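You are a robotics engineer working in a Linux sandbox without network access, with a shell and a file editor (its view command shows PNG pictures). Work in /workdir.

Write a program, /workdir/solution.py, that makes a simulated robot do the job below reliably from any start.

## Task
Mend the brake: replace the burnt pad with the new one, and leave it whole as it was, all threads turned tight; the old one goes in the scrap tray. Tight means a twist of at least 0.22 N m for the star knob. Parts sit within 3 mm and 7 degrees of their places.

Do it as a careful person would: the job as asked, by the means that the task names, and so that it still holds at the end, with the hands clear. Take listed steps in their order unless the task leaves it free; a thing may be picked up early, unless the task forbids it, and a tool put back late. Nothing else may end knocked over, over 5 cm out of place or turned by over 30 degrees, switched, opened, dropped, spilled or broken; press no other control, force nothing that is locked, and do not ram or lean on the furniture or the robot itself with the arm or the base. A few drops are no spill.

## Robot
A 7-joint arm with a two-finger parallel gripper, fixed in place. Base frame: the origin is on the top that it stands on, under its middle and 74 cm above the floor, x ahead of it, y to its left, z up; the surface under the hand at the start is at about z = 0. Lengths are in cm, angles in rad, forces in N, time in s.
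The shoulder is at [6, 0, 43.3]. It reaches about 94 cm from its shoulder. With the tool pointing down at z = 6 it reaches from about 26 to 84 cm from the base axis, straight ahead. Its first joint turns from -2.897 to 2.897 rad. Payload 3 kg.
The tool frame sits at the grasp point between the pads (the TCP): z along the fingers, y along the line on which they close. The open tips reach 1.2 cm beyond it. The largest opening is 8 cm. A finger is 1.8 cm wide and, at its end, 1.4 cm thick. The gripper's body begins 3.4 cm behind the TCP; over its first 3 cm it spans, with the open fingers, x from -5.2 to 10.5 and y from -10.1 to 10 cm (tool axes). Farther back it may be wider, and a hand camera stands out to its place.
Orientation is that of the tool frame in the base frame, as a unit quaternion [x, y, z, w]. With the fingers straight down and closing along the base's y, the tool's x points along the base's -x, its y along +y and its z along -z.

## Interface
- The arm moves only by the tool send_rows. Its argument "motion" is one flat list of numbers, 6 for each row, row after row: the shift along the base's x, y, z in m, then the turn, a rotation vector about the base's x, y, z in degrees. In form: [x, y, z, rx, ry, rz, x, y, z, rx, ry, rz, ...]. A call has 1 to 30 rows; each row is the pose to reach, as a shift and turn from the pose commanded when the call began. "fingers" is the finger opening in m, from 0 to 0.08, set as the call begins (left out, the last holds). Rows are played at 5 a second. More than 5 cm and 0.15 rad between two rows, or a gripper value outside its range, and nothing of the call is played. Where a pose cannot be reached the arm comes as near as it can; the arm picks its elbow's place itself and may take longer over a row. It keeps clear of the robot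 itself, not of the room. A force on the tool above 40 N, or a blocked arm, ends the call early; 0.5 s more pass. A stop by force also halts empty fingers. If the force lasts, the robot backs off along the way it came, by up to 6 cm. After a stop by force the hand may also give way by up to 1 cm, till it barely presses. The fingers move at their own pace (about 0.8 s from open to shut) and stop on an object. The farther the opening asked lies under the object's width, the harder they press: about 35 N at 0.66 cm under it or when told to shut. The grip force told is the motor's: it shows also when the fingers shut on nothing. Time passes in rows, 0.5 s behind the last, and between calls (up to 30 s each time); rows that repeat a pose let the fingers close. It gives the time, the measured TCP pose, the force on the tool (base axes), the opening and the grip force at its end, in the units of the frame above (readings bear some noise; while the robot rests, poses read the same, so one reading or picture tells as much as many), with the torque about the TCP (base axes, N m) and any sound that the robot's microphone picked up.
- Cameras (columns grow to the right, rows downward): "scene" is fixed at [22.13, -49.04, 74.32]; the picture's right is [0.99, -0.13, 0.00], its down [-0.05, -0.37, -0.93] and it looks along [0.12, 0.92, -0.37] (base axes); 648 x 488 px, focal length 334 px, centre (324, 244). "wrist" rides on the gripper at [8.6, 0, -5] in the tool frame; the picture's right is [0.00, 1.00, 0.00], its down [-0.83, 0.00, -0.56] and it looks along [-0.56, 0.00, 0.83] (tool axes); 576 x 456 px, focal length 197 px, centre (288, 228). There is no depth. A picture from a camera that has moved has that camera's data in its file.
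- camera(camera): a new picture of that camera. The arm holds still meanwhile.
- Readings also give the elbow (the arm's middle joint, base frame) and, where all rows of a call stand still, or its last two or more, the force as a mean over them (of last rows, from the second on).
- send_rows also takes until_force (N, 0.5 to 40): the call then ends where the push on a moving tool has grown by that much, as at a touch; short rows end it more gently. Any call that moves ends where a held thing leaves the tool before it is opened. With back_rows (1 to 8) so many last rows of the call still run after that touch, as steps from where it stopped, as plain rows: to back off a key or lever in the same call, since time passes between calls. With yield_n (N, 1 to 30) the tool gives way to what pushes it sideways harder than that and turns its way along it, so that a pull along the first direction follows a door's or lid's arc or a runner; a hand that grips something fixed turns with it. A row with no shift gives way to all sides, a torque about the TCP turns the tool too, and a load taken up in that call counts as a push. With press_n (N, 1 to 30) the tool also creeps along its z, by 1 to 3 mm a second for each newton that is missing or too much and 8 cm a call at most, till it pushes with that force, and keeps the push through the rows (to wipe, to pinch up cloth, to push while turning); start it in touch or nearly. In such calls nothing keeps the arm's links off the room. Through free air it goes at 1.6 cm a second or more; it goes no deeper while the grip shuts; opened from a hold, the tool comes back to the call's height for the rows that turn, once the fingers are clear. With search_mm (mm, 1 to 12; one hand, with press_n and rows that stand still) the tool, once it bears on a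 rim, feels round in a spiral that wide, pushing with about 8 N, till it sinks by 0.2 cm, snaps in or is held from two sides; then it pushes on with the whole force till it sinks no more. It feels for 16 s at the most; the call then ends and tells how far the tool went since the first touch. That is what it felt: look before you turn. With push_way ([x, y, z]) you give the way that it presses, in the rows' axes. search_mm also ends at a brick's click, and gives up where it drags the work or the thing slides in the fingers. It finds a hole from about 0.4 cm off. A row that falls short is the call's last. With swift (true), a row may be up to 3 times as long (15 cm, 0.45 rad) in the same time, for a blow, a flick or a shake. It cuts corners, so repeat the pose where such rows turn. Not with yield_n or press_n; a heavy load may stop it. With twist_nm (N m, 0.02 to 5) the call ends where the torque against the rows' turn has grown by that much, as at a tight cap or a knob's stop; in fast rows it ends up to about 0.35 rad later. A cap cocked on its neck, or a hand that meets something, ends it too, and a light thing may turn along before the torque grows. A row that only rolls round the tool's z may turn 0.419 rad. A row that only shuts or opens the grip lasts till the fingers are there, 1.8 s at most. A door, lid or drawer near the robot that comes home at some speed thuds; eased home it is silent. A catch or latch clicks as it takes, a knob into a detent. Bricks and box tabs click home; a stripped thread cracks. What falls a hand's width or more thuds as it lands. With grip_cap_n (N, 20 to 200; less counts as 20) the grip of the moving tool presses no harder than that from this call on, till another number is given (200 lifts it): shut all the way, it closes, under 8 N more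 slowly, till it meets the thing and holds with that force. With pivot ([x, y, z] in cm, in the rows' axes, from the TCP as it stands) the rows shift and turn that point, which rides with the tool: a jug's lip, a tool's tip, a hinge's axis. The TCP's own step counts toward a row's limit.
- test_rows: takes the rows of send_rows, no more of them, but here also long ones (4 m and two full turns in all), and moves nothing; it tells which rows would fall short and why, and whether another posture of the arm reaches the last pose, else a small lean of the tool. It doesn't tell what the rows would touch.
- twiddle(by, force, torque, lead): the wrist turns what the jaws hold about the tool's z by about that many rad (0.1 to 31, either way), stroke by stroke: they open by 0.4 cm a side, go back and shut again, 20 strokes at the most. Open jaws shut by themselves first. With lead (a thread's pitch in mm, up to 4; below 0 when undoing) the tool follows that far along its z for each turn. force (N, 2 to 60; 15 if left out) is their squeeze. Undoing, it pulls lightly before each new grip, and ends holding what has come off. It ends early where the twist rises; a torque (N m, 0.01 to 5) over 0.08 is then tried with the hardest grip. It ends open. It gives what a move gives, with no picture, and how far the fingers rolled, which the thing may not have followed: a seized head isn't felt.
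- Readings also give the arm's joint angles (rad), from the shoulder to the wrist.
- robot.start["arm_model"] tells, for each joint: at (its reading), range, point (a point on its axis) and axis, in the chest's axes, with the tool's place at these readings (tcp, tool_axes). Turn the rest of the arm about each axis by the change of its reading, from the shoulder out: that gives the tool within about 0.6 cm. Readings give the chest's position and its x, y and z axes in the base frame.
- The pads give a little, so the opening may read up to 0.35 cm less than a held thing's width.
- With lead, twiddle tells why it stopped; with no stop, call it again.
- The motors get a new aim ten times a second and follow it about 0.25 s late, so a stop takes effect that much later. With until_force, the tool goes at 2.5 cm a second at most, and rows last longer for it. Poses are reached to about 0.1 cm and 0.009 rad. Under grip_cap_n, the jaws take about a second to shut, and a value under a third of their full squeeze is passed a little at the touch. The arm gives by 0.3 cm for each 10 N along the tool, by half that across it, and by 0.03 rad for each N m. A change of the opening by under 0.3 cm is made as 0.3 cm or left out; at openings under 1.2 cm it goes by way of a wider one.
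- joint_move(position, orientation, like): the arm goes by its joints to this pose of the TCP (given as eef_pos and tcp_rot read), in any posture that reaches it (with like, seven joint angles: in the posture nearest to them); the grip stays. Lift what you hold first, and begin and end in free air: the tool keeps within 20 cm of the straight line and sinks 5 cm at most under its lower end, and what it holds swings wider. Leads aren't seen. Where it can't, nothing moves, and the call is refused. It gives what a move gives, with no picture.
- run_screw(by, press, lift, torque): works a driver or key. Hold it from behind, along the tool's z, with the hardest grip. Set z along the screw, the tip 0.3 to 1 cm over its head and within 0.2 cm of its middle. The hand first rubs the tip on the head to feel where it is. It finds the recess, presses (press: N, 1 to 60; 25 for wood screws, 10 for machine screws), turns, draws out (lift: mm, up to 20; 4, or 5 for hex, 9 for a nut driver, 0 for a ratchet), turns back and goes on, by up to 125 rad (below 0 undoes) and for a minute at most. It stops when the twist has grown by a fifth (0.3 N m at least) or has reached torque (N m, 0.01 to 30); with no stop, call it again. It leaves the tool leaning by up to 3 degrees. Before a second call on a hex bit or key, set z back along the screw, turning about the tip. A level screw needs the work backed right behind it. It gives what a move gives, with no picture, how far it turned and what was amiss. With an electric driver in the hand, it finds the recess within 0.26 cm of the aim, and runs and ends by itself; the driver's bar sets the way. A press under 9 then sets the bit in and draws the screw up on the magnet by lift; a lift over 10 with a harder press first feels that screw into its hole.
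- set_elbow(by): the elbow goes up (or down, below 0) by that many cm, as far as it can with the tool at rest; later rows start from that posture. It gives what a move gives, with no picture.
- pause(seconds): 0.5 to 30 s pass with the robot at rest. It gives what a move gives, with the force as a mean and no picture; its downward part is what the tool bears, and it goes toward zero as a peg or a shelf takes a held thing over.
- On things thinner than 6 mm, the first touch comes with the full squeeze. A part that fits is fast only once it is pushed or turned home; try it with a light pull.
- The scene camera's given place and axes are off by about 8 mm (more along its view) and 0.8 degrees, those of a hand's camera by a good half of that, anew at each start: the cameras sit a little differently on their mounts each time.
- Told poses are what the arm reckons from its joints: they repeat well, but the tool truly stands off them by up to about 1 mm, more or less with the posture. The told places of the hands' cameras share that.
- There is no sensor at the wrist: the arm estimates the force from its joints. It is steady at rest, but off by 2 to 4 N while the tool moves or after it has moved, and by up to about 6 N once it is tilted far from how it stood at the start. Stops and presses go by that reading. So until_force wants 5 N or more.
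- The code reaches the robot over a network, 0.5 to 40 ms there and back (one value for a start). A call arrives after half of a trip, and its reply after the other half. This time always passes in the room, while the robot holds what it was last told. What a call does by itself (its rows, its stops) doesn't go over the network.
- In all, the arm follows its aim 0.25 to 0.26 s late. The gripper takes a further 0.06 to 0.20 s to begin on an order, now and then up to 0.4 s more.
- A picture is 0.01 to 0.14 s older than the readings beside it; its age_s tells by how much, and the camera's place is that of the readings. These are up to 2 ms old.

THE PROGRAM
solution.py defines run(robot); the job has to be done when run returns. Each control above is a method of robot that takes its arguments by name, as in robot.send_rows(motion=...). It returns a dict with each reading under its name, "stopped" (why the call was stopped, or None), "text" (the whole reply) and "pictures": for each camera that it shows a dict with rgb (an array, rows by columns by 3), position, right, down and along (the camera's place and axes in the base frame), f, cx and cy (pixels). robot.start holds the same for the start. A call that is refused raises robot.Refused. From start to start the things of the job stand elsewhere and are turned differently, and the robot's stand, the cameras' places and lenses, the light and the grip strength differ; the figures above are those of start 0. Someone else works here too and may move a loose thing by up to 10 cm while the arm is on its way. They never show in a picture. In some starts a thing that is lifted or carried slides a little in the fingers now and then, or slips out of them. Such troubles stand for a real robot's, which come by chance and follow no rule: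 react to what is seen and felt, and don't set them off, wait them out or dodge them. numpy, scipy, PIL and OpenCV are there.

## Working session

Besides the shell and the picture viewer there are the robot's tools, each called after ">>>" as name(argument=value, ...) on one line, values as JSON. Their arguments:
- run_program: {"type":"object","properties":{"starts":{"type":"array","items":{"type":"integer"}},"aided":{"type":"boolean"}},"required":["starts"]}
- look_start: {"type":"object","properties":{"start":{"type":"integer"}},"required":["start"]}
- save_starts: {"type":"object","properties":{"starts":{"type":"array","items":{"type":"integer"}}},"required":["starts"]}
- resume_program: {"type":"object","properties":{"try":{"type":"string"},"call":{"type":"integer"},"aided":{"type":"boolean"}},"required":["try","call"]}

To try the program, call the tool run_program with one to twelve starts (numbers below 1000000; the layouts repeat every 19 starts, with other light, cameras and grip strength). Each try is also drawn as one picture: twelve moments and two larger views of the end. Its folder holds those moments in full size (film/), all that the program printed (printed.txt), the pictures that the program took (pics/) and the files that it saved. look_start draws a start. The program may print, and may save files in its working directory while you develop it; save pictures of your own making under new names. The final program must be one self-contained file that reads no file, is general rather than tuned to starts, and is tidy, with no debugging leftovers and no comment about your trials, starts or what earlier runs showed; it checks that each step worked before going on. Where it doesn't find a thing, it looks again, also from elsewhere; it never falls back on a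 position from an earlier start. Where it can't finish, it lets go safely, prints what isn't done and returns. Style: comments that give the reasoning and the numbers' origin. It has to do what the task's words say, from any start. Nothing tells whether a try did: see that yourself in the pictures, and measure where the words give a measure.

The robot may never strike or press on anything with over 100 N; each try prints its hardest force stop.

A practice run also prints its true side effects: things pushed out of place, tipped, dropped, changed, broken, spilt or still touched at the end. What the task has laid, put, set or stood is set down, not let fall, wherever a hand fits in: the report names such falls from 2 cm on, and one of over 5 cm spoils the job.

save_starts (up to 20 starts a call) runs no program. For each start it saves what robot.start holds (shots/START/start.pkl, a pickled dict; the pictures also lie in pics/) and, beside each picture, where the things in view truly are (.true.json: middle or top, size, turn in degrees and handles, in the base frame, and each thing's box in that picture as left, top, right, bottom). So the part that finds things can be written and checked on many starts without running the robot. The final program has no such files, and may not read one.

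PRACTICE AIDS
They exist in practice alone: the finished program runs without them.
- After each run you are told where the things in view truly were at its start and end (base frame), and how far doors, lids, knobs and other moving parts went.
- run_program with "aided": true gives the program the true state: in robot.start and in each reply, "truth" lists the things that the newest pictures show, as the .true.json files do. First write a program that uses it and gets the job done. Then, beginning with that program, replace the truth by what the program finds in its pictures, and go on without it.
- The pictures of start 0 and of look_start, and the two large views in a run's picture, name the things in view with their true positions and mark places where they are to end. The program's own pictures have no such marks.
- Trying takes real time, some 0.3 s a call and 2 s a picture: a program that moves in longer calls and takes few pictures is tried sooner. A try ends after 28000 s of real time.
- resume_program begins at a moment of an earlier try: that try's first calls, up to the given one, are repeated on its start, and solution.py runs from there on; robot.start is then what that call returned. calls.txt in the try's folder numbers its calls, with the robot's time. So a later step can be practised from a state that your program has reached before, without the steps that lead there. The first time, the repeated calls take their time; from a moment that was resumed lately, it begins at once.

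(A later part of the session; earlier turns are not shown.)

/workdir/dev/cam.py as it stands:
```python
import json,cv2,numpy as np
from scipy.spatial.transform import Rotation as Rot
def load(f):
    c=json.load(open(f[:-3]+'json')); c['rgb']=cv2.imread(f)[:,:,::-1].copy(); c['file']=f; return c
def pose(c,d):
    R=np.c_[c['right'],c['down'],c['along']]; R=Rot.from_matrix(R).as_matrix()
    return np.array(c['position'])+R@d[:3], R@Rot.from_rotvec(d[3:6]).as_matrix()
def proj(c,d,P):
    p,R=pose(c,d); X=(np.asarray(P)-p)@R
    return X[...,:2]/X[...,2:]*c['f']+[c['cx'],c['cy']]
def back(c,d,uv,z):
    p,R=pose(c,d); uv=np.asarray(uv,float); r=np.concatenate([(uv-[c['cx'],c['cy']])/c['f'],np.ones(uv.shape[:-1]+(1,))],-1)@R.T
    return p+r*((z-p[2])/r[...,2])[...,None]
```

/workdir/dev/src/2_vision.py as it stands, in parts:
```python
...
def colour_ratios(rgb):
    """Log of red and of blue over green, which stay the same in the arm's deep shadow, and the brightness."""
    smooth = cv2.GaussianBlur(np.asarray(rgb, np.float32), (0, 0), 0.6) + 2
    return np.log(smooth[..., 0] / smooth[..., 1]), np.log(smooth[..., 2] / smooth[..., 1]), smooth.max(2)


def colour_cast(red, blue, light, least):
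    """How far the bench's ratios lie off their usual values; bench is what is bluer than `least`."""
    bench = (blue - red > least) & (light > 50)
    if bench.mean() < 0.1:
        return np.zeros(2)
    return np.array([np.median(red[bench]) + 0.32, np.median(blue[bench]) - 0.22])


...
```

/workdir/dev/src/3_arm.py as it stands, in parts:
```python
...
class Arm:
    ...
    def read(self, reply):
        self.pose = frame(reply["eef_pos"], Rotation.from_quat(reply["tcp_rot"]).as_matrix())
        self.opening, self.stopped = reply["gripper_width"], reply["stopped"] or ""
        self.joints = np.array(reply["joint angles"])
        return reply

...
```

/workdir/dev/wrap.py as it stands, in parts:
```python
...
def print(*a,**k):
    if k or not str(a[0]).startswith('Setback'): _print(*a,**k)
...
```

```bash
cd /workdir; sed -n 1,450p dev/src/5_job.py
```

```text
# ---------------------------------------------------------------------------------------------
# The job
# ---------------------------------------------------------------------------------------------

# The spindle stands 9.7 cm over the pad, and the hand's body begins 3.4 cm behind the grasp point.
# At this pitch the spindle passes in front of the body while the hand's back still clears the bench.
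SLANT = 48 * DEG
PITCH_RANGE = np.array([-25, 52]) * DEG     # beyond these, camera or body would touch the bench
LEVEL_CAMERA = 34 * DEG     # at this pitch the camera looks straight down
BUILD_ORDER = [NEW_PAD, HUB, RING, SPRING, KNOB]
THREAD_PITCH = 1.5          # mm
THREAD_START = 12.3         # the knob's underside once it has dropped over the spindle's tip
TIGHT = 0.38                # N m: well over the 0.22 asked for, and under the 0.55 where jaws slip
TRAY_OPENING = 6.3          # just enough to free the pad between the tray's walls
STANDS = 8 * DEG            # a part tilted by less than this stands upright


def finger_drop(pitch):
    """How far the fingers' lowest corner lies under the grasp point."""
    return 0.9 * abs(np.sin(pitch)) + 1.2 * np.cos(pitch)


def grip_stance(shape, pose, yaw, pitch):
    """The stance that takes the part across its axis, with the fingers' lowest corner on it."""
    ahead = (0.9 * np.cos(pitch) - 1.2 * abs(np.sin(pitch))) * np.clip(pitch / SLANT, -1, 1)
    if tilt_of(pose) < 25 * DEG:    # standing, or leaning on the plate's edge
        point = pose[:3, 3] + (shape.grip + finger_drop(pitch)) * UP
    else:                           # toppled: by its widest slab
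        _, low, high = max(shape.slabs, key=lambda slab: slab[0].max())
        point = apply(pose, (low + high) / 2 * UP)
        point[2] = max(point[2], apply(pose, shape.points)[:, 2].min() + 0.15 + finger_drop(pitch))
    return np.r_[point - ahead * heading(yaw), yaw, pitch]


def grip_yaws(shape, pose, liked):
    """The yaws at which the jaws meet the part squarely."""
    if np.sin(tilt_of(pose)) > np.sin(STANDS):
        return np.arctan2(pose[1, 2], pose[0, 2]) + np.array([0, np.pi])
    if shape is KNOB:
        return yaw_of(pose) + np.arange(6) * KNOB.period
    return liked + np.arange(24) * 15 * DEG


def beside_spindle(stance):
    """Drawn back from over the spindle, till the hand no longer hides the brake from its camera."""
    return stance + np.r_[11 * heading(stance[3]), 0, 0]


@dataclass
class Hold:
    """A part in the jaws, and its pose in the tool frame."""
    shape: Shape
    pose: np.ndarray

    @property
    def level_pitch(self):
        """The hand's pitch at which the part stands upright."""
        return np.arctan2(self.pose[0, 2], -self.pose[2, 2])

    def stance(self, xy, z, yaw, pitch):
        """The stance that has the middle of the part's underside over xy, its lowest point at z."""
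        part = hand_poses([0, 0, 0, yaw, pitch]) @ self.pose
        return np.r_[xy[:2] - part[:2, 3], z - apply(part, self.shape.points)[:, 2].min(), yaw, pitch]

    def lowest(self, hand):
        return apply(hand @ self.pose, self.shape.points)[:, 2].min()


class Job:
    def __init__(self, robot):
        self.arm, self.bench = Arm(robot), Bench()
        self.hold = None        # what is in the jaws
        self.lost = {}          # shape -> where it was last, for parts that have to be searched for
        self.work_yaw = None    # the hand's yaw at the spindle
        self.sound = 0          # how many parts of the stack, from below, are known to be right
        self.scrapped = False
        self.chosen, self.failed = [], []   # the stances of this step, and of steps that went wrong

    # ----- choosing and reaching stances -----

    def risk(self, stances, opening, skip=None, hold=None, anyway=0.0):
        """The cost of each stance for the hand, and for the part in it."""
        poses = hand_poses(stances)
        points = np.vstack([HAND_BODY, finger_points(opening)]
                           + ([apply(hold.pose, hold.shape.points[::3])] if hold else []))
        points = np.float32(points @ poses[:, :3, :3].swapaxes(1, 2) + poses[:, None, :3, 3])
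        lowest = points[:, :len(HAND_BODY), 2].min(1)
        return self.bench.risk(points, skip, anyway=anyway) + shortfall(lowest, 0.7) + BARRED * (lowest < 0.3)

    def strain(self, stances):
        """The cost of each stance for the arm: joints near their stops, the wrist near things."""
        margin, balls = self.arm.postures(stances)
        return (4 * shortfall(margin, 0.6) + BARRED * (margin < 0.03)
                + self.bench.risk(balls, thickness=WRIST_RADIUS))

    def rank(self, options, dislike, opening, skip=None, hold=None):
        """The cost of each option, which is a short list of stances to be taken in turn."""
        options = np.array(options)
        cost = dislike + sum(self.risk(s, opening, skip, hold) for s in options.swapaxes(0, 1))
        best = np.argsort(cost)[:300]
        total = np.full(len(cost), BARRED)
        total[best] = cost[best] + np.max([self.strain(s) for s in options[best].swapaxes(0, 1)], 0)
        return total

    def choose(self, options, dislike, opening, skip=None, hold=None):
        """The cheapest option that the arm confirms it can follow; what has failed before costs extra."""
        ends = np.array(options)[:, -1]
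        for stance in self.failed:
            apart = ends - stance
            alike = (np.linalg.norm(apart[:, :3], axis=1) < 3) & (abs(wrap(apart[:, 3])) < 0.3)
            dislike = dislike + 0.7 * alike
        cost = self.rank(options, dislike, opening, skip, hold)
        self.arm.lift_elbow()
        for k in np.argsort(cost)[:15]:
            legs = [between(a, b) for a, b in zip(options[k], options[k][1:])]
            if cost[k] < BARRED and self.route(options[k][0], legs) is not None:
                self.chosen.append(ends[k])
                return k
        raise Trouble("there is no clear stance within reach")

    def best_way(self, goal, ramps):
        """The way to the goal that is clear, low and short.

        A carried part is best kept low and over free bench: should it slip, it can be taken again.
        It gets 1.5 cm more room beneath it, in case it has slid down in the jaws.
        """
        start, hold = self.arm.stance, self.hold
        least, best = max(start[2], goal[2]), (np.inf,)
        # Where an end lies near the leaflet, climbing over it gains nothing; 2 stands for 1.5 cm of room.
        ends = np.array([at_height(end, max(end[2], 18)) for end in (start, goal)])
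        anyway = min(self.risk(ends, self.arm.opening).max(), 2.0)
        for bulge in (0, -6, 6, -12):
            across = np.vstack([start, between(start, goal, 2.0, False, bulge)])
            if bulge and not 28 < gap(across[len(across) // 2], SHOULDER) < 66:
                continue
            detour = 0.03 * abs(bulge)
            if hold:
                detour += 0.5 * np.minimum(self.bench.crowding(hold.shape, across), 4).mean()
            for z in np.arange(least, max(least, 36.0) + 0.1, 2.0):
                cost = detour + (0.1 if hold else 0.03) * z
                if cost < best[0]:
                    rows = (way(start, goal, z, bulge, ramps) if ramps else
                            np.array([at_height(row, z - (1.5 if hold else 0)) for row in across]))
                    cost += self.risk(rows, self.arm.opening, hold=hold, anyway=anyway).max()
                if cost < best[0]:
                    cost += self.bench.risk(self.arm.postures(rows)[1], thickness=WRIST_RADIUS).max()
                    best = min(best, (cost, z, bulge))
        return None if ramps and best[0] >= BARRED else way(start, goal, *best[1:], ramps)

    def route(self, goal, onward=()):
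        """Rows to the goal, or None. Close to its own body the arm cannot go straight up, but by a ramp."""
        for ramps in (False, True):
            path = self.best_way(goal, ramps)
            if path is not None and self.arm.can_follow(np.vstack([path, *onward])):
                return path
        return None

    def travel(self, goal):
        path = self.route(goal)
        if path is None:
            raise Trouble("there is no clear way")
        self.arm.follow(path)

    def look_from(self, point, yaw, pitch):
        """A picture with the camera at about this point, and the hand's yaw as near as may be."""
        turns = np.arange(-165, 181, 15) * DEG
        camera = [(hand_poses([0, 0, 0, yaw + t, pitch]) @ self.arm.mount)[:3, 3] for t in turns]
        options = [[np.r_[point - offset, yaw + t, pitch]] for t, offset in zip(turns, camera)]
        self.travel(options[self.choose(options, abs(turns), self.arm.opening, hold=self.hold)][0])
        return self.arm.look()

    def overviews(self, points, height):
        """Pictures from above those of the points that the camera can be brought over."""
        for point in points:
            angle, radius = bearing(np.asarray(point)), np.clip(gap(point, SHOULDER), 34, 64)
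            eye = np.r_[SHOULDER, height] + radius * heading(angle)
            try:
                yield self.look_from(eye, angle + 75 * DEG, LEVEL_CAMERA)
            except Trouble:
                continue

    # ----- finding things -----

    def find_brake(self):
        """Look outward from high up, first ahead of the hand, then to both sides."""
        self.arm.try_rows(at_height(self.arm.stance, max(self.arm.stance[2], 36)))
        first = np.clip(bearing(self.arm.stance), -80 * DEG, 80 * DEG)  # farther back is the mast
        if not self.arm.face(first):
            self.arm.unhook()
        for angle in np.clip(first + np.array([0, 50, -50, 100, -100, 150, -150]) * DEG, -2.4, 2.4):
            if self.arm.face(angle):
                quality, pose = self.arm.look().scan(PLATE)
                if quality > 0.15:      # the brake scores 0.25 and more, its drawings under 0.1
                    return pose
        raise Trouble("the brake was not found")

    def survey(self):
        """Calibrate the camera, place the brake, the tray and the new pad, and map the bench."""
        rough = self.find_brake()[:3, 3]
        views = []
        # Views that differ in yaw, pitch and height tell the camera's six errors apart. All keep
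        # the hand above the leaflet, whose place is not known yet.
        for spin, pitch, height in ((-90, 30, 49), (0, 0, 37), (90, 30, 49), (165, 0, 37), (60, 45, 42)):
            yaw = bearing(rough) + spin * DEG
            eye = rough + height * UP - (0 if pitch else 8) * heading(yaw)
            views.append(self.look_from(eye, yaw, pitch * DEG))
        self.arm.mount_error, agreeing = calibrate(views)
        quality, plate = max((view.scan(PLATE) for view in views), key=lambda find: find[0])
        if agreeing < 40 or quality < 0.25:
            raise Trouble("the views of the brake do not agree")
        self.bench.plate = fit(views, PLATE, plate, RESTING)[0]
        self.bench.tray = self.look_for(TRAY, views)
        self.bench.loose[NEW_PAD] = self.look_for(NEW_PAD, views)
        self.bench.map(views)

    def around(self, point, distance):
        return [point + distance * heading(bearing(point) + k * 90 * DEG) for k in (1, 3, 2, 0)]

    def look_for(self, shape, views):
        """The pose of the tray or the new pad. Views from round the brake are added till it shows."""
        brake = self.bench.plate[:3, 3]
        more = self.overviews(self.around(brake, 25), 48)
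        while True:
            if shape is TRAY:   # it scores 0.25 when half hidden; nothing else passes 0.1
                finds = [find for find in (view.scan(TRAY) for view in views) if find[0] > 0.2]
            else:
                self.bench.map(views)
                finds = self.sightings(shape, views, brake)
            if finds:
                return max(finds, key=lambda find: find[0])[1]
            view = next(more, None)
            if view is None:
                raise Trouble(f"the {shape.name} was not found")
            views.append(view)

    def sightings(self, shape, views, near):
        """Where the views show the part on the bench, apart from other things; the likeliest first."""
        others = [pose[:3, 3] for other, pose in self.bench.loose.items() if other is not shape]
        others.append(self.bench.plate[:3, 3])
        finds = [(quality - 0.004 * gap(pose[:3, 3], near), pose)
                 for view in views for quality, pose in view.find(shape, self.bench.floor)
                 if quality > 0.2 and self.bench.room_at(pose[:3, 3]) > -shape.radius - 1
                 and all(gap(apply(pose, shape.middle), other) > 2.2 for other in others)]
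        return sorted(finds, key=lambda find: -find[0])

    def inspect(self, shape, point):
        """Settle a part's pose from two close views: one alone cannot tell how it lies."""
        for height in (20, 27):
            try:
                views = [self.look_from(np.r_[point[:2], height], self.arm.stance[3], LEVEL_CAMERA)]
                break
            except Trouble:
                views = []
        views = views or list(self.overviews([point], 32))
        if not views:
            return False
        middle = self.arm.stance
        options = [[middle + np.r_[7 * heading(middle[3] + side * 90 * DEG), 0, 0]] for side in (1, -1, 0)]
        self.travel(options[self.choose(options, np.array([0, 0, 1.0]), self.arm.opening)][0])
        views.append(self.arm.look())
        best, most = None, 0.55
        for _, guess in self.sightings(shape, views, point):
            if gap(guess[:3, 3], point) < 6:
                # A pose that rests flat is believed unless a leaning one fits clearly better.
                for freedom, doubt in ((RESTING, 0.0), (LEANING, 0.1)):
                    pose, support = fit(views, shape, guess, freedom)
                    if support - doubt > most and apply(pose, shape.points)[:, 2].min() > -0.2:
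                        best, most = pose, support - doubt
        if best is not None:
            self.bench.loose[shape] = best
        return best is not None

    def search(self, shape):
        """Find a part that fell or was moved: on the bench near its last place, then farther off."""
        last = self.lost[shape]
        self.arm.set_jaws(8)
        farther = [point for distance in (14, 28) for point in self.around(last, distance)
                   if self.bench.inland_at(point) > 10]
        tried = []
        for view in self.overviews([last] + farther, 40):
            for _, pose in self.sightings(shape, [view], last):
                if all(gap(pose[:3, 3], other) > 4 for other in tried):
                    tried.append(pose[:3, 3])
                    if self.inspect(shape, pose[:3, 3]):
                        del self.lost[shape]
                        return
        raise Trouble(f"the {shape.name} was not found")

    def retrieve(self, shape):
        """Get a lost part back. One that fell over the spindle has most likely slid down it."""
        stack, level = self.bench.stack, [part.seat for part in BUILD_ORDER].index(shape.seat)
        if gap(self.lost[shape], self.bench.plate[:3, 3]) < 2.5 and level == len(stack):
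            stack.append(shape)
            try:
                self.take_off(shape)
                return
            except Trouble:
                if shape not in self.lost:      # it was there, and the trouble came later
                    raise
                stack.remove(shape)
                self.recover()
        self.search(shape)

    def watch(self, view, but=None):
        """Follow parts that someone has moved, so that the hand keeps clear of them."""
        for shape, pose in list(self.bench.loose.items()):
            if shape is not but and view.covers(shape, pose) and view.fill(shape, pose) < 0.4:
                for _, new in self.sightings(shape, [view], pose[:3, 3])[:1]:
                    if gap(new[:3, 3], pose[:3, 3]) < 12:
                        self.bench.loose[shape] = new

    def refit_plate(self, view):
        """Place the brake as seen from the present posture, which cancels the arm's own errors."""
        pose, support = fit([view], PLATE, self.bench.plate, RESTING * 0.2, reaches=(5, 3, 2))
        if support < 0.4 or gap(pose[:3, 3], self.bench.plate[:3, 3]) > 0.6:
            raise Trouble("the brake's plate does not show clearly")
        self.bench.plate = pose

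    def refit_hold(self, view):
        """Measure how the part sits in the jaws now. True if it showed clearly.

        It may have slid down farther than a fit reaches, so lower guesses are tried too. Seen from
        above they differ little, and are believed only if they match clearly better.
        """
        shape, hand, finds = self.hold.shape, self.arm.pose, []
        for slid in np.arange(0, shape.height - shape.grip, 0.6):
            guess = upright((0, 0), -slid, 0) @ hand @ self.hold.pose
            pose, support = fit([view], shape, guess, IN_HAND, self.arm.stance[3], (16, 8, 4, 2))
            finds.append((support * view.fill(shape, pose) * (0.8 if slid else 1), support, pose))
        _, support, pose = max(finds, key=lambda find: find[0])
        if support > 0.5:
            self.hold.pose = np.linalg.inv(hand) @ pose
        return support > 0.5

    # ----- taking and setting down -----

    def close_on(self, shape, pose):
        self.arm.set_jaws(0)
        if self.arm.empty or (tilt_of(pose) < STANDS and abs(self.arm.opening - shape.width) > 0.6):
            self.arm.set_jaws(2 * shape.radius + 2)
            raise Trouble(f"the jaws missed the {shape.name}")
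        self.hold = Hold(shape, np.linalg.inv(self.arm.pose) @ pose)
        self.hold.pose[1, 3] -= apply(self.hold.pose, shape.middle)[1]      # the jaws centre it
        self.lost.pop(shape, None)

    def let_go(self, by=1.5):
        """Open the jaws, lift the hand off the part, and return where the part was left."""
        shape, pose, self.hold = self.hold.shape, self.arm.pose @ self.hold.pose, None
        if shape not in self.bench.stack:
            self.bench.loose[shape] = upright(pose[:2, 3], self.bench.floor(pose[:3, 3]), yaw_of(pose))
        self.arm.set_jaws(self.arm.opening + by)
        self.arm.go(raised(self.arm.stance, 5), 1.5)
        return pose

    def lower(self, stance, beyond=0.5, slow=0.5, force=Arm.TOUCH):
        """Lower the hand to the stance, or that far `beyond` it, till it lands; returns how early it did.

        Only the last stretch, where the landing is due, is `slow`. Before it, `force` is put up with.
        """
        if self.arm.stance[2] < stance[2] + slow + 0.1 or self.arm.feel(raised(stance, slow), 0.4, force):
            end = raised(stance, -beyond)
            if self.arm.feel(end, 0.12) and self.arm.stance[2] > end[2] + 0.15:
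                self.arm.feel(end, 0.12)    # over such short rows the arm sometimes stays behind
        return self.arm.stance[2] - stance[2]

    def grip_options(self, shape, pitches):
        """Ways to take a loose part, as (hover, grip), and how much each is disliked."""
        pose = self.bench.loose[shape]
        grips = np.array([grip_stance(shape, pose, yaw, pitch)
                          for pitch in pitches for yaw in grip_yaws(shape, pose, self.work_yaw)])
        change = grips[:, 3] - self.work_yaw
        dislike = 0.3 * np.sqrt(abs(wrap(change)))
        if shape is NEW_PAD:    # its square hole should meet the drive with the hand near the work yaw
            dislike += abs(wrap(change - yaw_of(pose) + yaw_of(self.bench.plate), shape.period))
        return np.stack([raised(grips, 5), grips], 1), dislike

    def pick(self, shape, options, dislike):
        """Take a loose part, looking at it from just above and again before the jaws close."""
        opening = min(2 * shape.radius + 2, 8)
        hover, grip = options[self.choose(options, dislike, opening, shape)]
        self.arm.set_jaws(opening)
        self.travel(hover)
        if self.arm.tangled:
            raise Trouble("the wrist has rolled over")
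        view = self.arm.look()
        self.watch(view, shape)
        pose = self.confirm(shape, view, 1.0)
        yaw = min(grip_yaws(shape, pose, grip[3]), key=lambda yaw: abs(wrap(yaw - grip[3])))
        grip = grip_stance(shape, pose, yaw, grip[4])
        if self.risk(grip[None], opening, shape)[0] >= BARRED or abs(wrap(yaw - hover[3])) > 15 * DEG:
            raise Trouble(f"the {shape.name} needs another grip")
        self.arm.go(raised(grip, min(shape.height + 1, 4)))
        if self.lower(grip, beyond=0) > 0.3:
            self.lose(shape)
            raise Trouble(f"the hand met something on its way to the {shape.name}")
        if grip[4] > -5 * DEG:      # with the hand leaning back, the camera only grazes the part
            self.confirm(shape, self.arm.look(), 0.4, 0.2)     # in the hand's shadow, fewer edges show
        try:
            self.close_on(shape, pose)
        except Trouble:
            self.lose(shape)
            raise
        del self.bench.loose[shape]
        self.arm.go(raised(self.arm.stance, 5), 1.5)

    def confirm(self, shape, view, leeway, least=0.45):
        """Refit a loose part where it is believed to be; if it is not there, it counts as lost."""
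        believed = self.bench.loose[shape]
        pose, support = fit([view], shape, believed, RESTING)
        if shape.period:
            pose, support = fit([view], shape, view.spin(shape, pose), RESTING, reaches=(5, 3, 2))
        if view.fill(shape, pose) > 0.8:    # its colour fills the outline: fewer edges will do
            least = min(least, 0.25)
        if support < least or gap(pose[:3, 3], believed[:3, 3]) > leeway:
            self.lose(shape)
            raise Trouble(f"the {shape.name} is not where it was")
        self.bench.loose[shape] = pose
        return pose

    def lose(self, shape):
        self.lost[shape] = self.bench.loose.pop(shape)[:3, 3]

    def parking(self):
        """A stance that stands the held part on bare bench near the brake, as upright as may be."""
        hold, brake = self.hold, self.bench.plate[:3, 3]
        spots = np.array([brake + radius * heading(angle) for radius in np.arange(14, 36, 3)
                          for angle in np.arange(0, 2 * np.pi, 3 / radius)])
        reach = np.hypot(*(spots[:, :2] - SHOULDER).T)
        cost = (2 * self.bench.crowding(hold.shape, spots) + ((reach - 50) / 16) ** 2
                + 0.025 * sum(np.hypot(*(spots - end)[:, :2].T) for end in (brake, self.arm.pose[:3, 3])))
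        level = hold.level_pitch
        toppled = not PITCH_RANGE[0] < level < PITCH_RANGE[1]
        pitches = np.array([-35, -28, -20, 45, 52, 58]) * DEG if toppled else [level]
        pitches = sorted(pitches, key=lambda pitch: abs(wrap(pitch - level)))[:3]
        options, dislike = [], []
        for k in np.argsort(cost)[:20 if toppled else 60]:
            for change in np.arange(-150, 181, 30) * DEG:
                for pitch in pitches:
                    stance = hold.stance(spots[k], 0, self.arm.stance[3] + change, pitch)
                    options.append([raised(stance, 5), stance])
                    dislike.append(cost[k] + 0.6 * np.sqrt(abs(change)) + 8 * abs(wrap(pitch - level)))
        return options[self.choose(options, np.array(dislike), self.arm.opening + 1.5, hold=hold)][1]

    def park(self):
        """Stand the held part on the bench."""
        shape = self.hold.shape
        for _ in range(3):
            stance = self.parking()
            self.travel(raised(stance, 6))
```

```bash
cd /workdir; sed -n 451,900p dev/src/5_job.py; cat dev/t38.py; cat dev/wrap.py
```

```text
            view = self.arm.look()
            self.watch(view)
            if self.risk(stance[None], self.arm.opening + 1.5, hold=self.hold)[0] < BARRED:
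                break
        doubt = 0.5 if self.refit_hold(view) else 1.5
        # What lands first is the part, or the fingertips if they stick out beneath it.
        lowest = min(self.hold.lowest(hand_poses(stance)), stance[2] - finger_drop(stance[4]))
        stance = raised(stance, -lowest)
        if self.lower(stance, slow=doubt) > doubt:
            self.bench.block(stance)
            raise Trouble(f"the {shape.name} landed on something")
        if tilt_of(self.let_go()) > 2 * STANDS:
            self.lose(shape)    # it settles by itself, and has to be looked at anew
        else:
            self.confirm(shape, self.arm.look(), 1.0)

    def fetch(self, shape, pitch):
        """Take a loose part, upright, at this pitch. True if that was done.

        A part that has toppled, or lies where that grip has no room, is instead moved to a better
        place, turned toward upright as far as the hand can turn it.
        """
        pose = self.bench.loose[shape]
        if tilt_of(pose) < STANDS:
            options, dislike = self.grip_options(shape, [pitch])
            cramped = self.rank(options, dislike, min(2 * shape.radius + 2, 8), shape).min()
            if cramped < 6:
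                self.pick(shape, options, dislike)
                return True
            options, dislike = self.grip_options(shape, np.array([0, -20, 25, 48]) * DEG)
        else:
            options, dislike = self.grip_options(shape, np.array([-28, -20, -10, 0, 15, 30, 40, 50]) * DEG)
            for k, (_, grip) in enumerate(options):
                level = Hold(shape, np.linalg.inv(hand_poses(grip)) @ pose).level_pitch
                if not PITCH_RANGE[0] < level < PITCH_RANGE[1]:
                    dislike[k] += 8 * abs(wrap(level - PITCH_RANGE)).min()
        self.pick(shape, options, dislike)
        self.park()
        return False

    # ----- work at the spindle -----

    def choose_work_yaw(self):
        """One yaw for all slanted grips: parts that are carried without turning keep their own."""
        yaws = bearing(self.bench.plate[:3, 3]) + np.arange(-120, 200, 10) * DEG
        grips = [grip_stance(OLD_PAD, self.bench.seat(OLD_PAD), yaw, SLANT) for yaw in yaws]
        options = [[beside_spindle(at_height(grip, 18)), at_height(grip, 18), grip] for grip in grips]
        cost = self.rank(options, 0.2 * abs(twist(np.array(grips)) - 60 * DEG), 8, OLD_PAD)
        self.work_yaw = yaws[np.argmin(cost)]

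    def knob_on_spindle(self, views):
        """The knob's pose, screwed on or not, from a view down the spindle and one from the side."""
        finds = []
        for z in (KNOB.seat, THREAD_START):
            pose = upright(self.bench.plate[:2, 3], z, 0)
            for _ in range(2):
                pose, support = fit(views, KNOB, views[0].spin(KNOB, pose), ON_SPINDLE)
            finds.append((support, pose))
        support, pose = max(finds, key=lambda find: find[0])
        if support < 0.5:
            raise Trouble("the knob does not show on the spindle")
        return upright(self.bench.plate[:2, 3], pose[2, 3], yaw_of(pose))

    def gives_to_pull(self):
        """Grip and pull lightly. True if the thing came along; otherwise the hand goes back."""
        self.arm.set_jaws(0)
        stance = self.arm.stance
        if self.arm.feel(raised(stance, 1.0), 0.12, force=10):
            return True
        self.arm.go(stance, 0.3)
        return False

    def unscrew(self):
        """Turn the knob off its thread and lift it."""
        seat, yaw = self.bench.seat(KNOB), bearing(self.bench.plate[:3, 3]) + MID_TWIST
        self.arm.set_jaws(KNOB.width + 2)
        views = [self.look_from(seat[:3, 3] + 13 * UP, yaw, 0)]
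        self.refit_plate(views[0])
        views.append(self.look_from(seat[:3, 3] + 11 * UP - 8.6 * heading(yaw), yaw, 0))
        pose = self.knob_on_spindle(views)
        yaw = min(grip_yaws(KNOB, pose, yaw), key=lambda other: abs(wrap(other - yaw)))
        grip = grip_stance(KNOB, pose, yaw, 0)
        self.arm.go(raised(grip, 3))
        if not self.arm.feel(grip, 0.4):
            raise Trouble("the hand met the knob")
        # At the thread's end the knob stops turning, and a light pull takes it off.
        left = (THREAD_START - pose[2, 3]) * 10 / THREAD_PITCH * 2 * np.pi
        for _ in range(8):      # six turns free it, and a call makes about two
            if left < 10 and self.gives_to_pull():
                break
            left -= abs(self.arm.twiddle(by=-20, force=25, lead=-THREAD_PITCH))
            if "come off" in self.arm.stopped:
                break
            if self.arm.stopped:
                left = 0
        else:
            raise Trouble("the knob does not come off")
        self.bench.stack.remove(KNOB)
        self.lost.pop(KNOB, None)
        self.hold = Hold(KNOB, np.linalg.inv(self.arm.pose)
                         @ upright(self.arm.stance, self.arm.stance[2] - 1.2 - KNOB.grip, self.arm.stance[3]))
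        self.arm.set_jaws(0)
        self.arm.go(raised(self.arm.stance, 2.5), 0.6)
        self.arm.unwind()
        pose = self.arm.look().spin(KNOB, self.arm.pose @ self.hold.pose)
        self.hold.pose = np.linalg.inv(self.arm.pose) @ pose

    def slide_off(self, shape):
        """Lift the top part up and off the spindle."""
        opening = min(shape.width + 2.2, 8)
        yaws = self.work_yaw + np.arange(24) * 15 * DEG
        grips = np.array([grip_stance(shape, self.bench.seat(shape), yaw, SLANT) for yaw in yaws])
        options = [[at_height(grip, 16), grip] for grip in grips]
        hover, grip = options[self.choose(options, np.sqrt(abs(wrap(yaws - self.work_yaw))), opening, shape)]
        self.arm.set_jaws(8)
        self.travel(hover)
        view = self.arm.look()
        self.refit_plate(view)
        self.watch(view)
        self.arm.set_jaws(opening)
        grip = grip_stance(shape, self.bench.seat(shape), grip[3], SLANT)
        self.arm.go(at_height(grip, 15))
        if self.lower(grip, beyond=0) > 0.3:
            raise Trouble(f"the hand met something on its way to the {shape.name}")
        self.close_on(shape, self.bench.seat(shape))
        self.bench.stack.remove(shape)
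        self.lift_clear()

    def lift_clear(self):
        """Raise the held part straight up till it is clear of the spindle's tip; if it sticks, leave it."""
        start, shape = self.arm.stance, self.hold.shape
        rise = SPINDLE_TOP + 1.2 - self.hold.lowest(self.arm.pose)
        stages = ((min(rise, 0.8), 0.12), (rise, 0.4))
        if rise > 0 and not all(self.arm.feel(raised(start, by), step, force=20) for by, step in stages):
            self.bench.stack.append(shape)
            self.let_go()
            raise Trouble(f"the {shape.name} sticks on the spindle")

    def take_off(self, shape):
        if shape is KNOB:
            self.unscrew()
        else:
            self.slide_off(shape)
        self.park()

    def over_spindle(self, z, yaw):
        """The stance that has the held part upright on the spindle's axis, its underside at z."""
        level = self.hold.level_pitch
        usual = 0 if self.hold.shape is KNOB else SLANT
        if abs(level - usual) > 7 * DEG:
            raise Trouble(f"the {self.hold.shape.name} has tilted in the jaws")
        # A tilt of up to 2.5 degrees is within the measurement's error, and within the parts' play.
        pitch = level if abs(level - usual) > 2.5 * DEG else usual
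        return self.hold.stance(self.bench.plate[:3, 3], z, yaw, pitch)

    def squared(self, yaw):
        """The hand's yaw next to this one at which a held pad's square hole lines up with the drive."""
        if self.hold.shape is not NEW_PAD:
            return yaw
        pad = hand_poses([0, 0, 0, yaw, SLANT]) @ self.hold.pose
        return yaw + wrap(yaw_of(self.bench.plate) - yaw_of(pad), NEW_PAD.period)

    def thread(self):
        """Bring the held part down the spindle: the knob to its thread, the others to their seats."""
        shape = self.hold.shape
        seat = THREAD_START if shape is KNOB else shape.seat
        liked = bearing(self.bench.plate[:3, 3]) + MID_TWIST if shape is KNOB else self.work_yaw
        # The pad fits four ways; the knob must leave the last joint room for its first turn.
        turns = {NEW_PAD: range(0, 360, 90), KNOB: range(-60, 121, 15)}.get(shape, range(0, 360, 15))
        yaws = np.array([self.squared(liked + degrees * DEG) for degrees in turns])
        # Held off to the side, the part shows against bare bench, and the whole plate shows beyond it.
        options = [[beside_spindle(self.over_spindle(SPINDLE_TOP + 1.5, yaw)),
                    self.over_spindle(SPINDLE_TOP + 1.5, yaw), self.over_spindle(seat, yaw)] for yaw in yaws]
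        self.bench.stack.append(shape)
        try:
            cost = 0.5 * np.sqrt(abs(wrap(yaws - liked))) + self.bench.brink(shape, np.array(options)[:, 0])
            aside = options[self.choose(options, cost, shape.width + 1.5, shape)][0]
        finally:
            self.bench.stack.remove(shape)
        # The square hole has 5 degrees of play either way, and is measured to about 3.
        for wiggle in np.array([0, 3, -3, 0]) * DEG:
            self.travel(aside)
            view = self.arm.look()
            self.refit_plate(view)
            if not self.refit_hold(view):
                raise Trouble(f"the {shape.name} does not show clearly in the hand")
            self.arm.go(self.over_spindle(SPINDLE_TOP + 1.2, self.squared(aside[3])), 2.0)
            if self.slide_down(seat, self.squared(aside[3]) + wiggle):
                if shape is not KNOB or self.start_thread():
                    return
            self.lift_clear()
        self.sound = max(0, self.sound - 1)     # the part beneath may be what is in its way
        raise Trouble(f"the {shape.name} does not go down the spindle")

    def slide_down(self, seat, yaw):
        """Lower the held part over the spindle's tip, feeling round where it catches. True if it got down."""
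        goal = self.over_spindle(seat, yaw)
        tip = raised(goal, SPINDLE_TOP - seat)
        # What could hold it up is 0.4 cm (the tip, for the knob) or 0.6 cm (the drive) above its seat.
        tolerance = 0.17 if self.hold.shape is KNOB else 0.3
        # Each of these slow stages takes out the tracking error that the one before has left.
        heights = (0.7, 0.3) if self.hold.shape is KNOB else (0.7, 0.3, -0.7)
        entered = all(self.arm.feel(raised(tip, height), 0.12) for height in heights)
        for _ in range(4):
            # On the spindle a part may rub a little.
            if entered and self.lower(goal, slow=1.3, force=15) < tolerance:
                return True
            caught = self.arm.stance[2]
            self.arm.feel_round()
            if gap(self.arm.stance, tip) > 0.7:     # more than aim and play allow: it is beside the spindle
                break
            if self.arm.stance[2] < goal[2] + tolerance:
                return True
            if self.arm.stance[2] > caught - 0.15:
                break
            goal[:2], entered = self.arm.stance[:2], True
        return False

    def start_thread(self):
        """Press the knob on and give it a quarter turn. True if the thread then holds it.

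        Only then may the jaws open: a knob that merely sits on the spindle's tip would topple.
        The thread takes within about 30 degrees.
        """
        self.arm.roll(-100 * DEG, press_n=8, push_way=[0, 0, -1])
        return not self.gives_to_pull()

    def check_seat(self, shape, pose):
        """Look at the part just put on. From the side, as from above the spring merges with the ring."""
        self.arm.go(at_height(self.arm.stance, 16))
        self.travel(beside_spindle(self.arm.stance))
        view, seat = self.arm.look(), upright(self.bench.plate[:2, 3], shape.seat, yaw_of(pose))
        _, support = fit([view], shape, seat, ON_SPINDLE, reaches=(5, 3, 2))
        if support * view.fill(shape, seat) < 0.1:      # a seated part scores over 0.2, none under 0.05
            self.bench.stack.remove(shape)
            self.lost[shape] = seat[:3, 3]
            raise Trouble(f"the {shape.name} does not show on its seat")

    def put_on(self, shape):
        if not self.fetch(shape, 0 if shape is KNOB else SLANT):
            return
        self.thread()
        self.bench.stack.append(shape)
        if shape is KNOB:
            self.hold = None
            self.tighten()
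        else:
            self.check_seat(shape, self.let_go())
        self.sound += 1

    def draw_tight(self):
        """Turn the knob on in steps of 2 degrees till its twist is measured. True if it was.

        The twist grows by about 0.025 N m a degree. Single readings scatter by 0.15 N m while the
        jaws grip, so several are averaged, against the reading after the same step with open jaws.
        """
        self.arm.nudge(2)
        idle = self.arm.nudge(-2)
        self.arm.set_jaws(0)
        twists = []
        for _ in range(15):
            twists.append(self.arm.nudge(-2) - idle)
            if len(twists) >= 4 and np.mean(twists[-4:]) > TIGHT:
                return True
        return np.mean(twists[-8:]) > 0.3       # weak jaws slip a little short of the aim

    def tighten(self):
        """Screw the knob down till it resists, then draw it tight."""
        for _ in range(6):      # six turns bring it down, and a call makes two and a half
            self.arm.twiddle(by=20, force=20, lead=THREAD_PITCH, torque=TIGHT)
            if self.arm.empty:
                self.bench.stack.remove(KNOB)
                self.lost[KNOB] = self.bench.plate[:3, 3]
                raise Trouble("the jaws lost the knob")
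            if self.arm.stopped and self.draw_tight():
                break
        else:
            raise Trouble("the knob does not come tight")
        self.arm.set_jaws(KNOB.width + 2)
        self.arm.go(raised(self.arm.stance, 4), 1.5)
        self.arm.unwind()
        # On a whole stack with every part seated, the knob ends at the height where it began.
        side = self.arm.look()
        above = self.look_from(self.bench.seat(KNOB)[:3, 3] + 13 * UP, self.arm.stance[3], 0)
        if abs(self.knob_on_spindle([above, side])[2, 3] - KNOB.seat) > 0.3:
            raise Trouble("the knob is not down on the spring")

    # ----- the scrap tray -----

    def tray_options(self, hold, short):
        """Ways to bring a held pad this far short of the tray's floor, as (hover, let go)."""
        tray = self.bench.tray
        spots = apply(tray, [[x, y, 0] for x in np.linspace(-3, 3, 11) for y in np.linspace(-1.5, 1.5, 5)])
        stances = np.array([hold.stance((0, 0), TRAY_FLOOR + short, yaw_of(tray) + yaw, hold.level_pitch)
                            for yaw in np.arange(0, 360, 10) * DEG])
        stances = (stances[:, None] + np.pad(spots, ((0, 0), (0, 2)))).reshape(-1, 5)
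        return np.stack([raised(stances, 9), stances], 1)

    def tray_plan(self, holds):
        """The best of these holds for the tray, and how far short of its floor the pad is let go.

        That is zero wherever the hand fits in; it does not where the tray is under the robot's stand.
        """
        for short in (0.0, 0.8, 1.5):
            costs = [self.rank(self.tray_options(hold, short), 0.0, TRAY_OPENING, hold=hold).min()
                     for hold in holds]
            if min(costs) < 7:
                break
        return holds[int(np.argmin(costs))], short

    def scrap(self):
        """Lay the burnt pad in the tray, taking it from the bench at the pitch that suits the tray.

        At the spindle's slant the hand would land on the tray's rim before the pad is down.
        """
        if self.bench.in_tray(OLD_PAD):
            self.scrapped = True
            return
        grips = [grip_stance(OLD_PAD, np.eye(4), 0, pitch * DEG) for pitch in (-20, 20, 30, 40)]
        best, _ = self.tray_plan([Hold(OLD_PAD, np.linalg.inv(hand_poses(grip))) for grip in grips])
        if not self.fetch(OLD_PAD, best.level_pitch):
            return
        for _ in range(3):
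            _, short = self.tray_plan([self.hold])
            options = self.tray_options(self.hold, short)
            hover, stance = options[self.choose(options, 0.0, TRAY_OPENING, hold=self.hold)]
            self.travel(hover)
            view = self.arm.look()
            self.refit_hold(view)
            believed = self.bench.tray
            self.bench.tray, support = fit([view], TRAY, believed, RESTING)
            if support < 0.4:
                self.bench.tray = believed
                self.bench.tray = self.look_for(TRAY, list(self.overviews([believed[:3, 3]], 40)))
            elif gap(self.bench.tray[:3, 3], believed[:3, 3]) < 0.5:
                break
        else:
            raise Trouble("the scrap tray does not show clearly")
        spot = apply(self.bench.tray @ np.linalg.inv(believed), (hand_poses(stance) @ self.hold.pose)[:3, 3])
        stance = self.hold.stance(spot, TRAY_FLOOR + short, stance[3], stance[4])
        self.arm.go(raised(stance, 4))
        if self.lower(stance) > 0.4:
            raise Trouble("the burnt pad does not reach the tray's floor")
        self.let_go(TRAY_OPENING - self.arm.opening)
        self.confirm(OLD_PAD, self.arm.look(), 1.5, 0.25)
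        self.scrapped = self.bench.in_tray(OLD_PAD)

    # ----- the whole job -----

    def step(self):
        """Do the next thing that is not done yet."""
        stack, self.chosen = self.bench.stack, []
        if self.work_yaw is None:
            self.survey()
            self.choose_work_yaw()
        elif self.hold:
            self.park()
        elif self.lost:
            self.retrieve(next(iter(self.lost)))
        elif len(stack) > self.sound:
            self.take_off(stack[-1])
        elif not self.scrapped:
            self.scrap()
        else:
            self.put_on(BUILD_ORDER[len(stack)])

    def recover(self, again=False):
        """After a trouble: note what has left the jaws, and get the hand up into free air.

        If troubles come `again` and again, the arm's posture may be to blame, and it is reset.
        """
        self.arm.read(self.arm.robot.pause(seconds=1.5))
        if self.hold and self.arm.empty:
            self.lost[self.hold.shape], self.hold = (self.arm.pose @ self.hold.pose)[:3, 3], None
        else:
            self.failed += self.chosen
        at_spindle = self.bench.plate is not None and gap(self.arm.stance, self.bench.plate[:3, 3]) < 3
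        if not self.hold:
            self.arm.set_jaws(8 if self.arm.empty else self.arm.opening + 1)
        elif at_spindle:
            self.lift_clear()
        free = 16 if gap(self.arm.stance, SHOULDER) > 28 else 10    # less headroom close to the body
        lifted = self.arm.try_rows(at_height(self.arm.stance, max(self.arm.stance[2], free)))
        if again or not lifted or self.arm.tangled:
            self.arm.untangle()
        elif at_spindle and abs(self.arm.stance[4]) < 0.1:          # at the knob, perhaps wound up
            self.arm.unwind()

    def withdraw(self):
        """Set down whatever is still in the jaws, and leave the hand well above the work."""
        if self.hold:
            stance = self.parking()
            self.travel(raised(stance, 6))
            self.lower(stance, slow=3.0)
            self.let_go()
        self.arm.go(at_height(self.arm.stance, max(self.arm.stance[2], 25)))

    def undone(self):
        if OLD_PAD in self.bench.stack:
            return ["the burnt pad is still on the brake"]
        return (["the burnt pad is not in the scrap tray"] * (not self.scrapped)
                + [f"the {part.name} is not fitted" for part in BUILD_ORDER[self.sound:]])


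def run(robot):
    job = Job(robot)

    def attempt(action):
        try:
            action()
            return True
        except (Trouble, robot.Refused, ValueError) as trouble:     # ValueError: nothing to fit
            print("Setback:", trouble)
            return False

    failures = 0            # in a row
    for _ in range(120):    # an untroubled job takes twelve steps
        if not job.undone() or failures == 5:
            break
        failures = 0 if attempt(job.step) else failures + 1
        if failures:
            attempt(lambda: job.recover(again=failures == 3))
    attempt(job.withdraw)
    print("Not done: " + "; ".join(job.undone()) if job.undone() else "The brake is mended.")
exec(open('/workdir/dev/t.py').read())
def stats(f):
    rgb=cv2.GaussianBlur(cv2.imread(f)[:,:,::-1].astype('f4'),(0,0),0.6)+2
    r,b=(np.log(rgb[...,k]/rgb[...,1]) for k in (0,2)); L=rgb.max(2)
    hand=(slice(442,456),slice(100,476))
    m=(b-r>0.1)&(L>50); m[400:]=False
    return np.median(r[hand]),np.median(b[hand]),np.median(L[hand]),np.median(r[m]) if m.any() else 0,np.median(b[m]) if m.any() else 0,m.mean()
R=[];N=[]
for f in glob.glob('shots/*/pics/000_wrist.png')+glob.glob('runs/0[56]*/pics/000_wrist.png'):
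    R.append(stats(f)); N.append(f.split('/')[1])
R=np.array(R); ok=R[:,5]>0.1
print(len(R),ok.sum()); print(np.percentile(R[ok],[0,5,50,95,100],axis=0))
print('bench-hand',np.percentile(R[ok][:,3:5]-R[ok][:,:2],[0,5,50,95,100],axis=0))
for k in np.argsort(R[:,3]-R[:,4])[::-1][:8]: print(N[k],R[k])
for k in np.argsort(R[:,3]-R[:,4])[:3]: print(N[k],R[k])
for d in ('runs/060_start2039','runs/060_start2040','runs/060_start2041'):
    S=np.array([stats(f) for f in sorted(glob.glob(d+'/pics/*wrist.png'))]); print(d); print(np.percentile(S,[0,10,50,90,100],axis=0))

# ---- development logging ----
import time as _time
_LOG=open('log.txt','w')
def _log(*a): print(*a,file=_LOG,flush=True)
np.set_printoptions(precision=2,suppress=True,linewidth=200)
_N=[0]; _TR={}
def _f(p,sh=None): return '%s y%.1f t%.1f'%(apply(p,sh.middle) if sh else p[:3,3],yaw_of(p)/DEG,tilt_of(p)/DEG)
def _st(s): return '%s tw%.0f yaw%.0f p%.0f'%(s[:3],twist(s)/DEG,wrap(s[3])/DEG,s[4]/DEG)
_NAMES={'star knob':'star knob','spring':'yellow spring','thrust ring':'brass thrust ring','hub':'brake hub','burnt pad':'burnt pad','new pad':'new pad','scrap tray':'scrap tray','brake':'-'}
_KNOWN={'time','eef_pos','tcp_rot','contact_force','mean force','wrist_torque','gripper_width','gripper_force','joint angles','elbow','chest position','chest axes',"joints allow a turn about the tool's z of",'fingers rolled','the tool went since the first touch','stopped',''}
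class _R:
    def __init__(s,r): s._r=r; s.start=r.start; s.Refused=r.Refused
    def __getattr__(s,n):
        def f(**k):
            _N[0]+=1
            r=getattr(s._r,n)(**k)
            for l in r['text'].split('\n'):
                if l.split(':')[0] not in _KNOWN and not l.startswith(('stops so far','taken','stopped','out of reach','strokes')) and n!='test_rows': _log('   #%d NOTE'%_N[0],l[:150])
            if n=='camera':
                _TR.clear()
                for t in r.get('truth',[]):
                    if 'centre' in t:_TR[t['name']]=t
                _log('   #%d pic'%_N[0])
            elif n=='test_rows':
                if 'would fall short' in r:_log('   #%d test'%_N[0],'('+r['would fall short'].split('(',1)[-1][:90])
            elif n!='send_rows' or r['stopped'] or 'press_n' in k or 'until_force' in k or 'fingers' in k:
                _log('   #%d %s t%.0f'%(_N[0],n,r['time']),r['eef_pos'],'F',r['contact_force'],'w',r['gripper_width'],r['gripper_force'],r.get('fingers rolled',''),(r['stopped'] or '')[:70], np.array(r['joint angles']) if ('fingers' in k and not k['fingers']) or n in('twiddle','set_elbow','joint_move') else '')
            return r
        return f
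def _trace(cls,name,show=None):
    g=getattr(cls,name)
    def f(self,*a,**k):
        if not show:_log(name,*[x.name for x in a if isinstance(x,Shape)])
        r=g(self,*a,**k)
        if show:
            try:_log('  ',name,show(self,r,*a))
            except Exception as e:_log('LOGERR',name,e)
        return r
    setattr(cls,name,f)
_trace(Arm,'untangle'); _trace(Arm,'unhook')
for _n in 'survey start_thread retrieve withdraw search inspect pick park unscrew slide_off thread tighten scrap recover'.split(): _trace(Job,_n)
def _tt(sh):
    t=_TR.get(_NAMES[sh.name]); return ' TRUE %s y%s t%s'%(t['centre'],t['yaw'],t['tilt']) if t else ''
_trace(Job,'refit_hold',lambda s,r,v:'%s %s in-tool %s lp %.1f'%(s.hold.shape.name,_f(s.arm.pose@s.hold.pose,s.hold.shape),s.hold.pose[:3,3],s.hold.level_pitch/DEG)+' s%.2f'%_S[0]+_tt(s.hold.shape))
_trace(Job,'refit_plate',lambda s,r,v:_f(s.bench.plate)+' s%.2f'%_S[0])
_trace(Job,'confirm',lambda s,r,sh,*a:sh.name+' '+_f(r,sh)+' s%.2f'%_S[0]+_tt(sh))
_trace(Job,'inspect',lambda s,r,sh,*a:(_f(s.bench.loose[sh],sh) if r else 'none')+_tt(sh))
_trace(Job,'check_seat',lambda s,r,sh,*a:sh.name+' s%.2f'%_S[0]+_tt(sh))
_trace(Job,'lower',lambda s,r,*a:'%.2f'%r)
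_trace(Job,'survey',lambda s,r:'%s plate %s tray %s %s'%(s.arm.mount_error*[1,1,1,57,57,57],_f(s.bench.plate),_f(s.bench.tray),[_f(p) for p in s.bench.loose.values()]))
_C=[None]; _S=[0]
_rank=Job.rank
def _rk(self,*a,**k): _C[0]=_rank(self,*a,**k); return _C[0]
Job.rank=_rk
_trace(Job,'choose',lambda s,r,o,*a,**k:'%s cost %.2f (best %.2f) via z%.0f'%(_st(np.array(o[r][-1])),_C[0][r],_C[0].min(),_Z[0]))
_fit=fit
def fit(*a,**k):
    r=_fit(*a,**k); _S[0]=r[1]
    import sys as _sys,pickle as _pk
    _FITS.append(dict(by=_sys._getframe(1).f_code.co_name,views=[(v.n,v.opening,v.error) for v in a[0]],shape=a[1].name,args=a[2:],kw=k,pose=r[0],support=r[1],truth=a[0][-1].truth.get(_NAMES[a[1].name])))
    _pk.dump(_FITS,open('fits.pkl','wb'))
    return r
_FITS=[]
_look=Arm.look
def _lk(self):
    v=_look(self); v.n=_N[0]; v.opening=self.opening; v.error=self.mount_error; v.truth=dict(_TR); return v
Arm.look=_lk
_route=Job.route
def _rt(self,*a):
    r=_route(self,*a); _Z[0]=r[:,2].max() if r is not None else -1; return r
_Z=[0]; Job.route=_rt
_trace(Arm,'nudge',lambda s,r,d:'%s %.2f w%.2f'%(d,r,s.opening))
_ti=Trouble.__init__
def _tinit(self,*a): _ti(self,*a); _log('TROUBLE',*a,'(last support %.2f)'%_S[0])
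Trouble.__init__=_tinit
_run=run; _print=print
def print(*a,**k):
    if k or not str(a[0]).startswith('Setback'): _print(*a,**k)
def run(robot):
    t=_time.process_time(); _run(_R(robot)); _log('END cpu %.0f'%(_time.process_time()-t))
```

```bash
cd /workdir; cat dev/t.py | head -40; cat > dev/t39.py <<'E'
exec(open('/workdir/dev/t.py').read())
R=[];N=[]
for f in glob.glob('shots/*/pics/000_wrist.png')+glob.glob('runs/0[56]*/pics/000_wrist.png'):
    rgb=cv2.imread(f)[:,:,::-1]
    r,b,l=colour_ratios(rgb)
    c=colour_cast(r,b,l,0.1)
    c2=colour_cast(r-c[0],b-c[1],l,0.3)
    c3=colour_cast(r-c[0]-c2[0],b-c[1]-c2[1],l,0.3)
    R.append(np.r_[c,c2,c3,((b-r>0.1)&(l>50)).mean(), ((b-c[1]-r+c[0]>0.3)&(l>50)).mean()]);N.append(f)
R=np.array(R)
np.set_printoptions(precision=2,suppress=True)
print(len(R)); print(np.percentile(R,[0,2,10,50,90,98,100],axis=0))
for k in np.argsort(-abs(R[:,2]))[:6]: print(N[k],R[k])
for k in np.argsort(R[:,6])[:6]: print(N[k],R[k])
E
python3 dev/t39.py
```

```text
import sys,glob,json,pickle,time,os
sys.path.insert(0,'/workdir/dev')
exec(''.join(open(f).read() for f in sorted(glob.glob('/workdir/dev/src/*.py'))))
from cam import load
np.set_printoptions(precision=2,suppress=True,linewidth=160)
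_s=pickle.load(open('/workdir/shots/0/start.pkl','rb'))
MOUNT=np.linalg.inv(frame(_s['eef_pos'],Rotation.from_quat(_s['tcp_rot']).as_matrix()))@camera_pose(_s['pictures']['wrist'])
def V(f,opening=8,err=np.zeros(6)):
    c=load(f); v=View(c,camera_pose(c)@np.linalg.inv(MOUNT),opening,err,colour_cast(*colour_ratios(load(os.path.dirname(f)+'/000_wrist.png')['rgb']),0.1)); v.hand=camera_pose(c)@np.linalg.inv(MOUNT); v.file=f; return v
def truth(s):
    T={}
    for n in ('wrist','scene'):
        for t in json.load(open(f'/workdir/shots/{s}/pics/000_{n}.true.json'))['things']:
            if 'centre' in t:T[t['name']]=t
    return T
def draw(v,items,scale=2,crop=None):
    im=v.rgb[:,:,::-1].astype('u1').copy(); im=(255*(im/255.)**0.7).astype('u1')
    e=cv2.morphologyEx(np.uint8(v.clear),cv2.MORPH_GRADIENT,np.ones((2,2)))>0; im[e]=(255,0,255)
    im=cv2.resize(im,None,fx=scale,fy=scale,interpolation=cv2.INTER_CUBIC)
    for sh,po in items:
        P,n=v._outline(sh,po)
        for u in v.project(apply(po,P)): cv2.circle(im,tuple(np.int32(((u+.5)*scale-.5)*16)),14,(0,255,0),-1,shift=4)
    if crop: im=im[int(crop[1]*scale):int(crop[3]*scale),int(crop[0]*scale):int(crop[2]*scale)]
    return np.ascontiguousarray(im)
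def grid(L,cols,out):
    while len(L)%cols: L.append(L[0]*0)
    cv2.imwrite(out,np.vstack([np.hstack(L[i:i+cols]) for i in range(0,len(L),cols)]))
import re
def runpics(d):
    log=open(d+'/log.txt').read()
    ns=[int(x) for x in re.findall(r'#(\d+) pic',log)]; fs=sorted(glob.glob(d+'/pics/*wrist.png'),key=lambda f:int(os.path.basename(f).split('_')[0]))[1:]
    m=re.search(r'survey \[([^\]]*)\]',log); err=np.array(m.group(1).split(),float)/[1,1,1,57,57,57] if m else np.zeros(6)
    return dict(zip(ns,fs)),err
SH={s.name:s for s in (KNOB,SPRING,RING,HUB,OLD_PAD,NEW_PAD,PLATE,TRAY)}
def fits(d,by=None,shape=None):
    P,_=runpics(d)
    for f in pickle.load(open(d+'/fits.pkl','rb')):
        if (by is None or f['by'] in by) and (shape is None or f['shape'] in shape):
            f['V']=lambda f=f:[V(P[n],o,e) for n,o,e in f['views']]; f['sh']=SH[f['shape']]; f['n']=f['views'][-1][0]; yield f
def crop(v,sh,po,half=50,scale=5,mask=False):
192
[[-0.12 -0.11 -0.18 -0.   -0.   -0.    0.25  0.22]
 [-0.11 -0.07 -0.03  0.   -0.    0.    0.28  0.26]
 [-0.06 -0.05 -0.01  0.   -0.    0.    0.32  0.3 ]
 [-0.01  0.01 -0.    0.   -0.    0.    0.41  0.37]
 [ 0.08  0.05 -0.    0.01 -0.    0.    0.52  0.47]
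 [ 0.12  0.07 -0.    0.01  0.    0.    0.6   0.51]
 [ 0.21  0.09  0.    0.03  0.    0.    0.72  0.54]]
shots/2108/pics/000_wrist.png [ 0.04  0.03 -0.18  0.03 -0.    0.    0.54  0.3 ]
shots/31/pics/000_wrist.png [-0.06  0.05 -0.06  0.03 -0.    0.    0.62  0.33]
shots/18/pics/000_wrist.png [-0.04  0.04 -0.05  0.02 -0.    0.    0.69  0.39]
shots/36/pics/000_wrist.png [-0.11  0.09 -0.03  0.01 -0.    0.    0.61  0.4 ]
shots/1042/pics/000_wrist.png [-0.09  0.06 -0.03  0.01 -0.    0.    0.72  0.44]
shots/1059/pics/000_wrist.png [-0.08  0.04 -0.03  0.01 -0.    0.    0.49  0.33]
shots/54/pics/000_wrist.png [ 0.02 -0.02 -0.    0.   -0.    0.    0.25  0.23]
shots/4/pics/000_wrist.png [ 0.06 -0.03 -0.    0.   -0.    0.    0.25  0.24]
shots/1017/pics/000_wrist.png [-0.    0.02 -0.01  0.   -0.    0.    0.26  0.22]
runs/059_start2033/pics/000_wrist.png [ 0.1  -0.06 -0.    0.   -0.    0.    0.27  0.27]
shots/29/pics/000_wrist.png [-0.04  0.03 -0.    0.   -0.    0.    0.28  0.26]
shots/1064/pics/000_wrist.png [ 0.    0.01 -0.    0.   -0.    0.    0.29  0.26]
```

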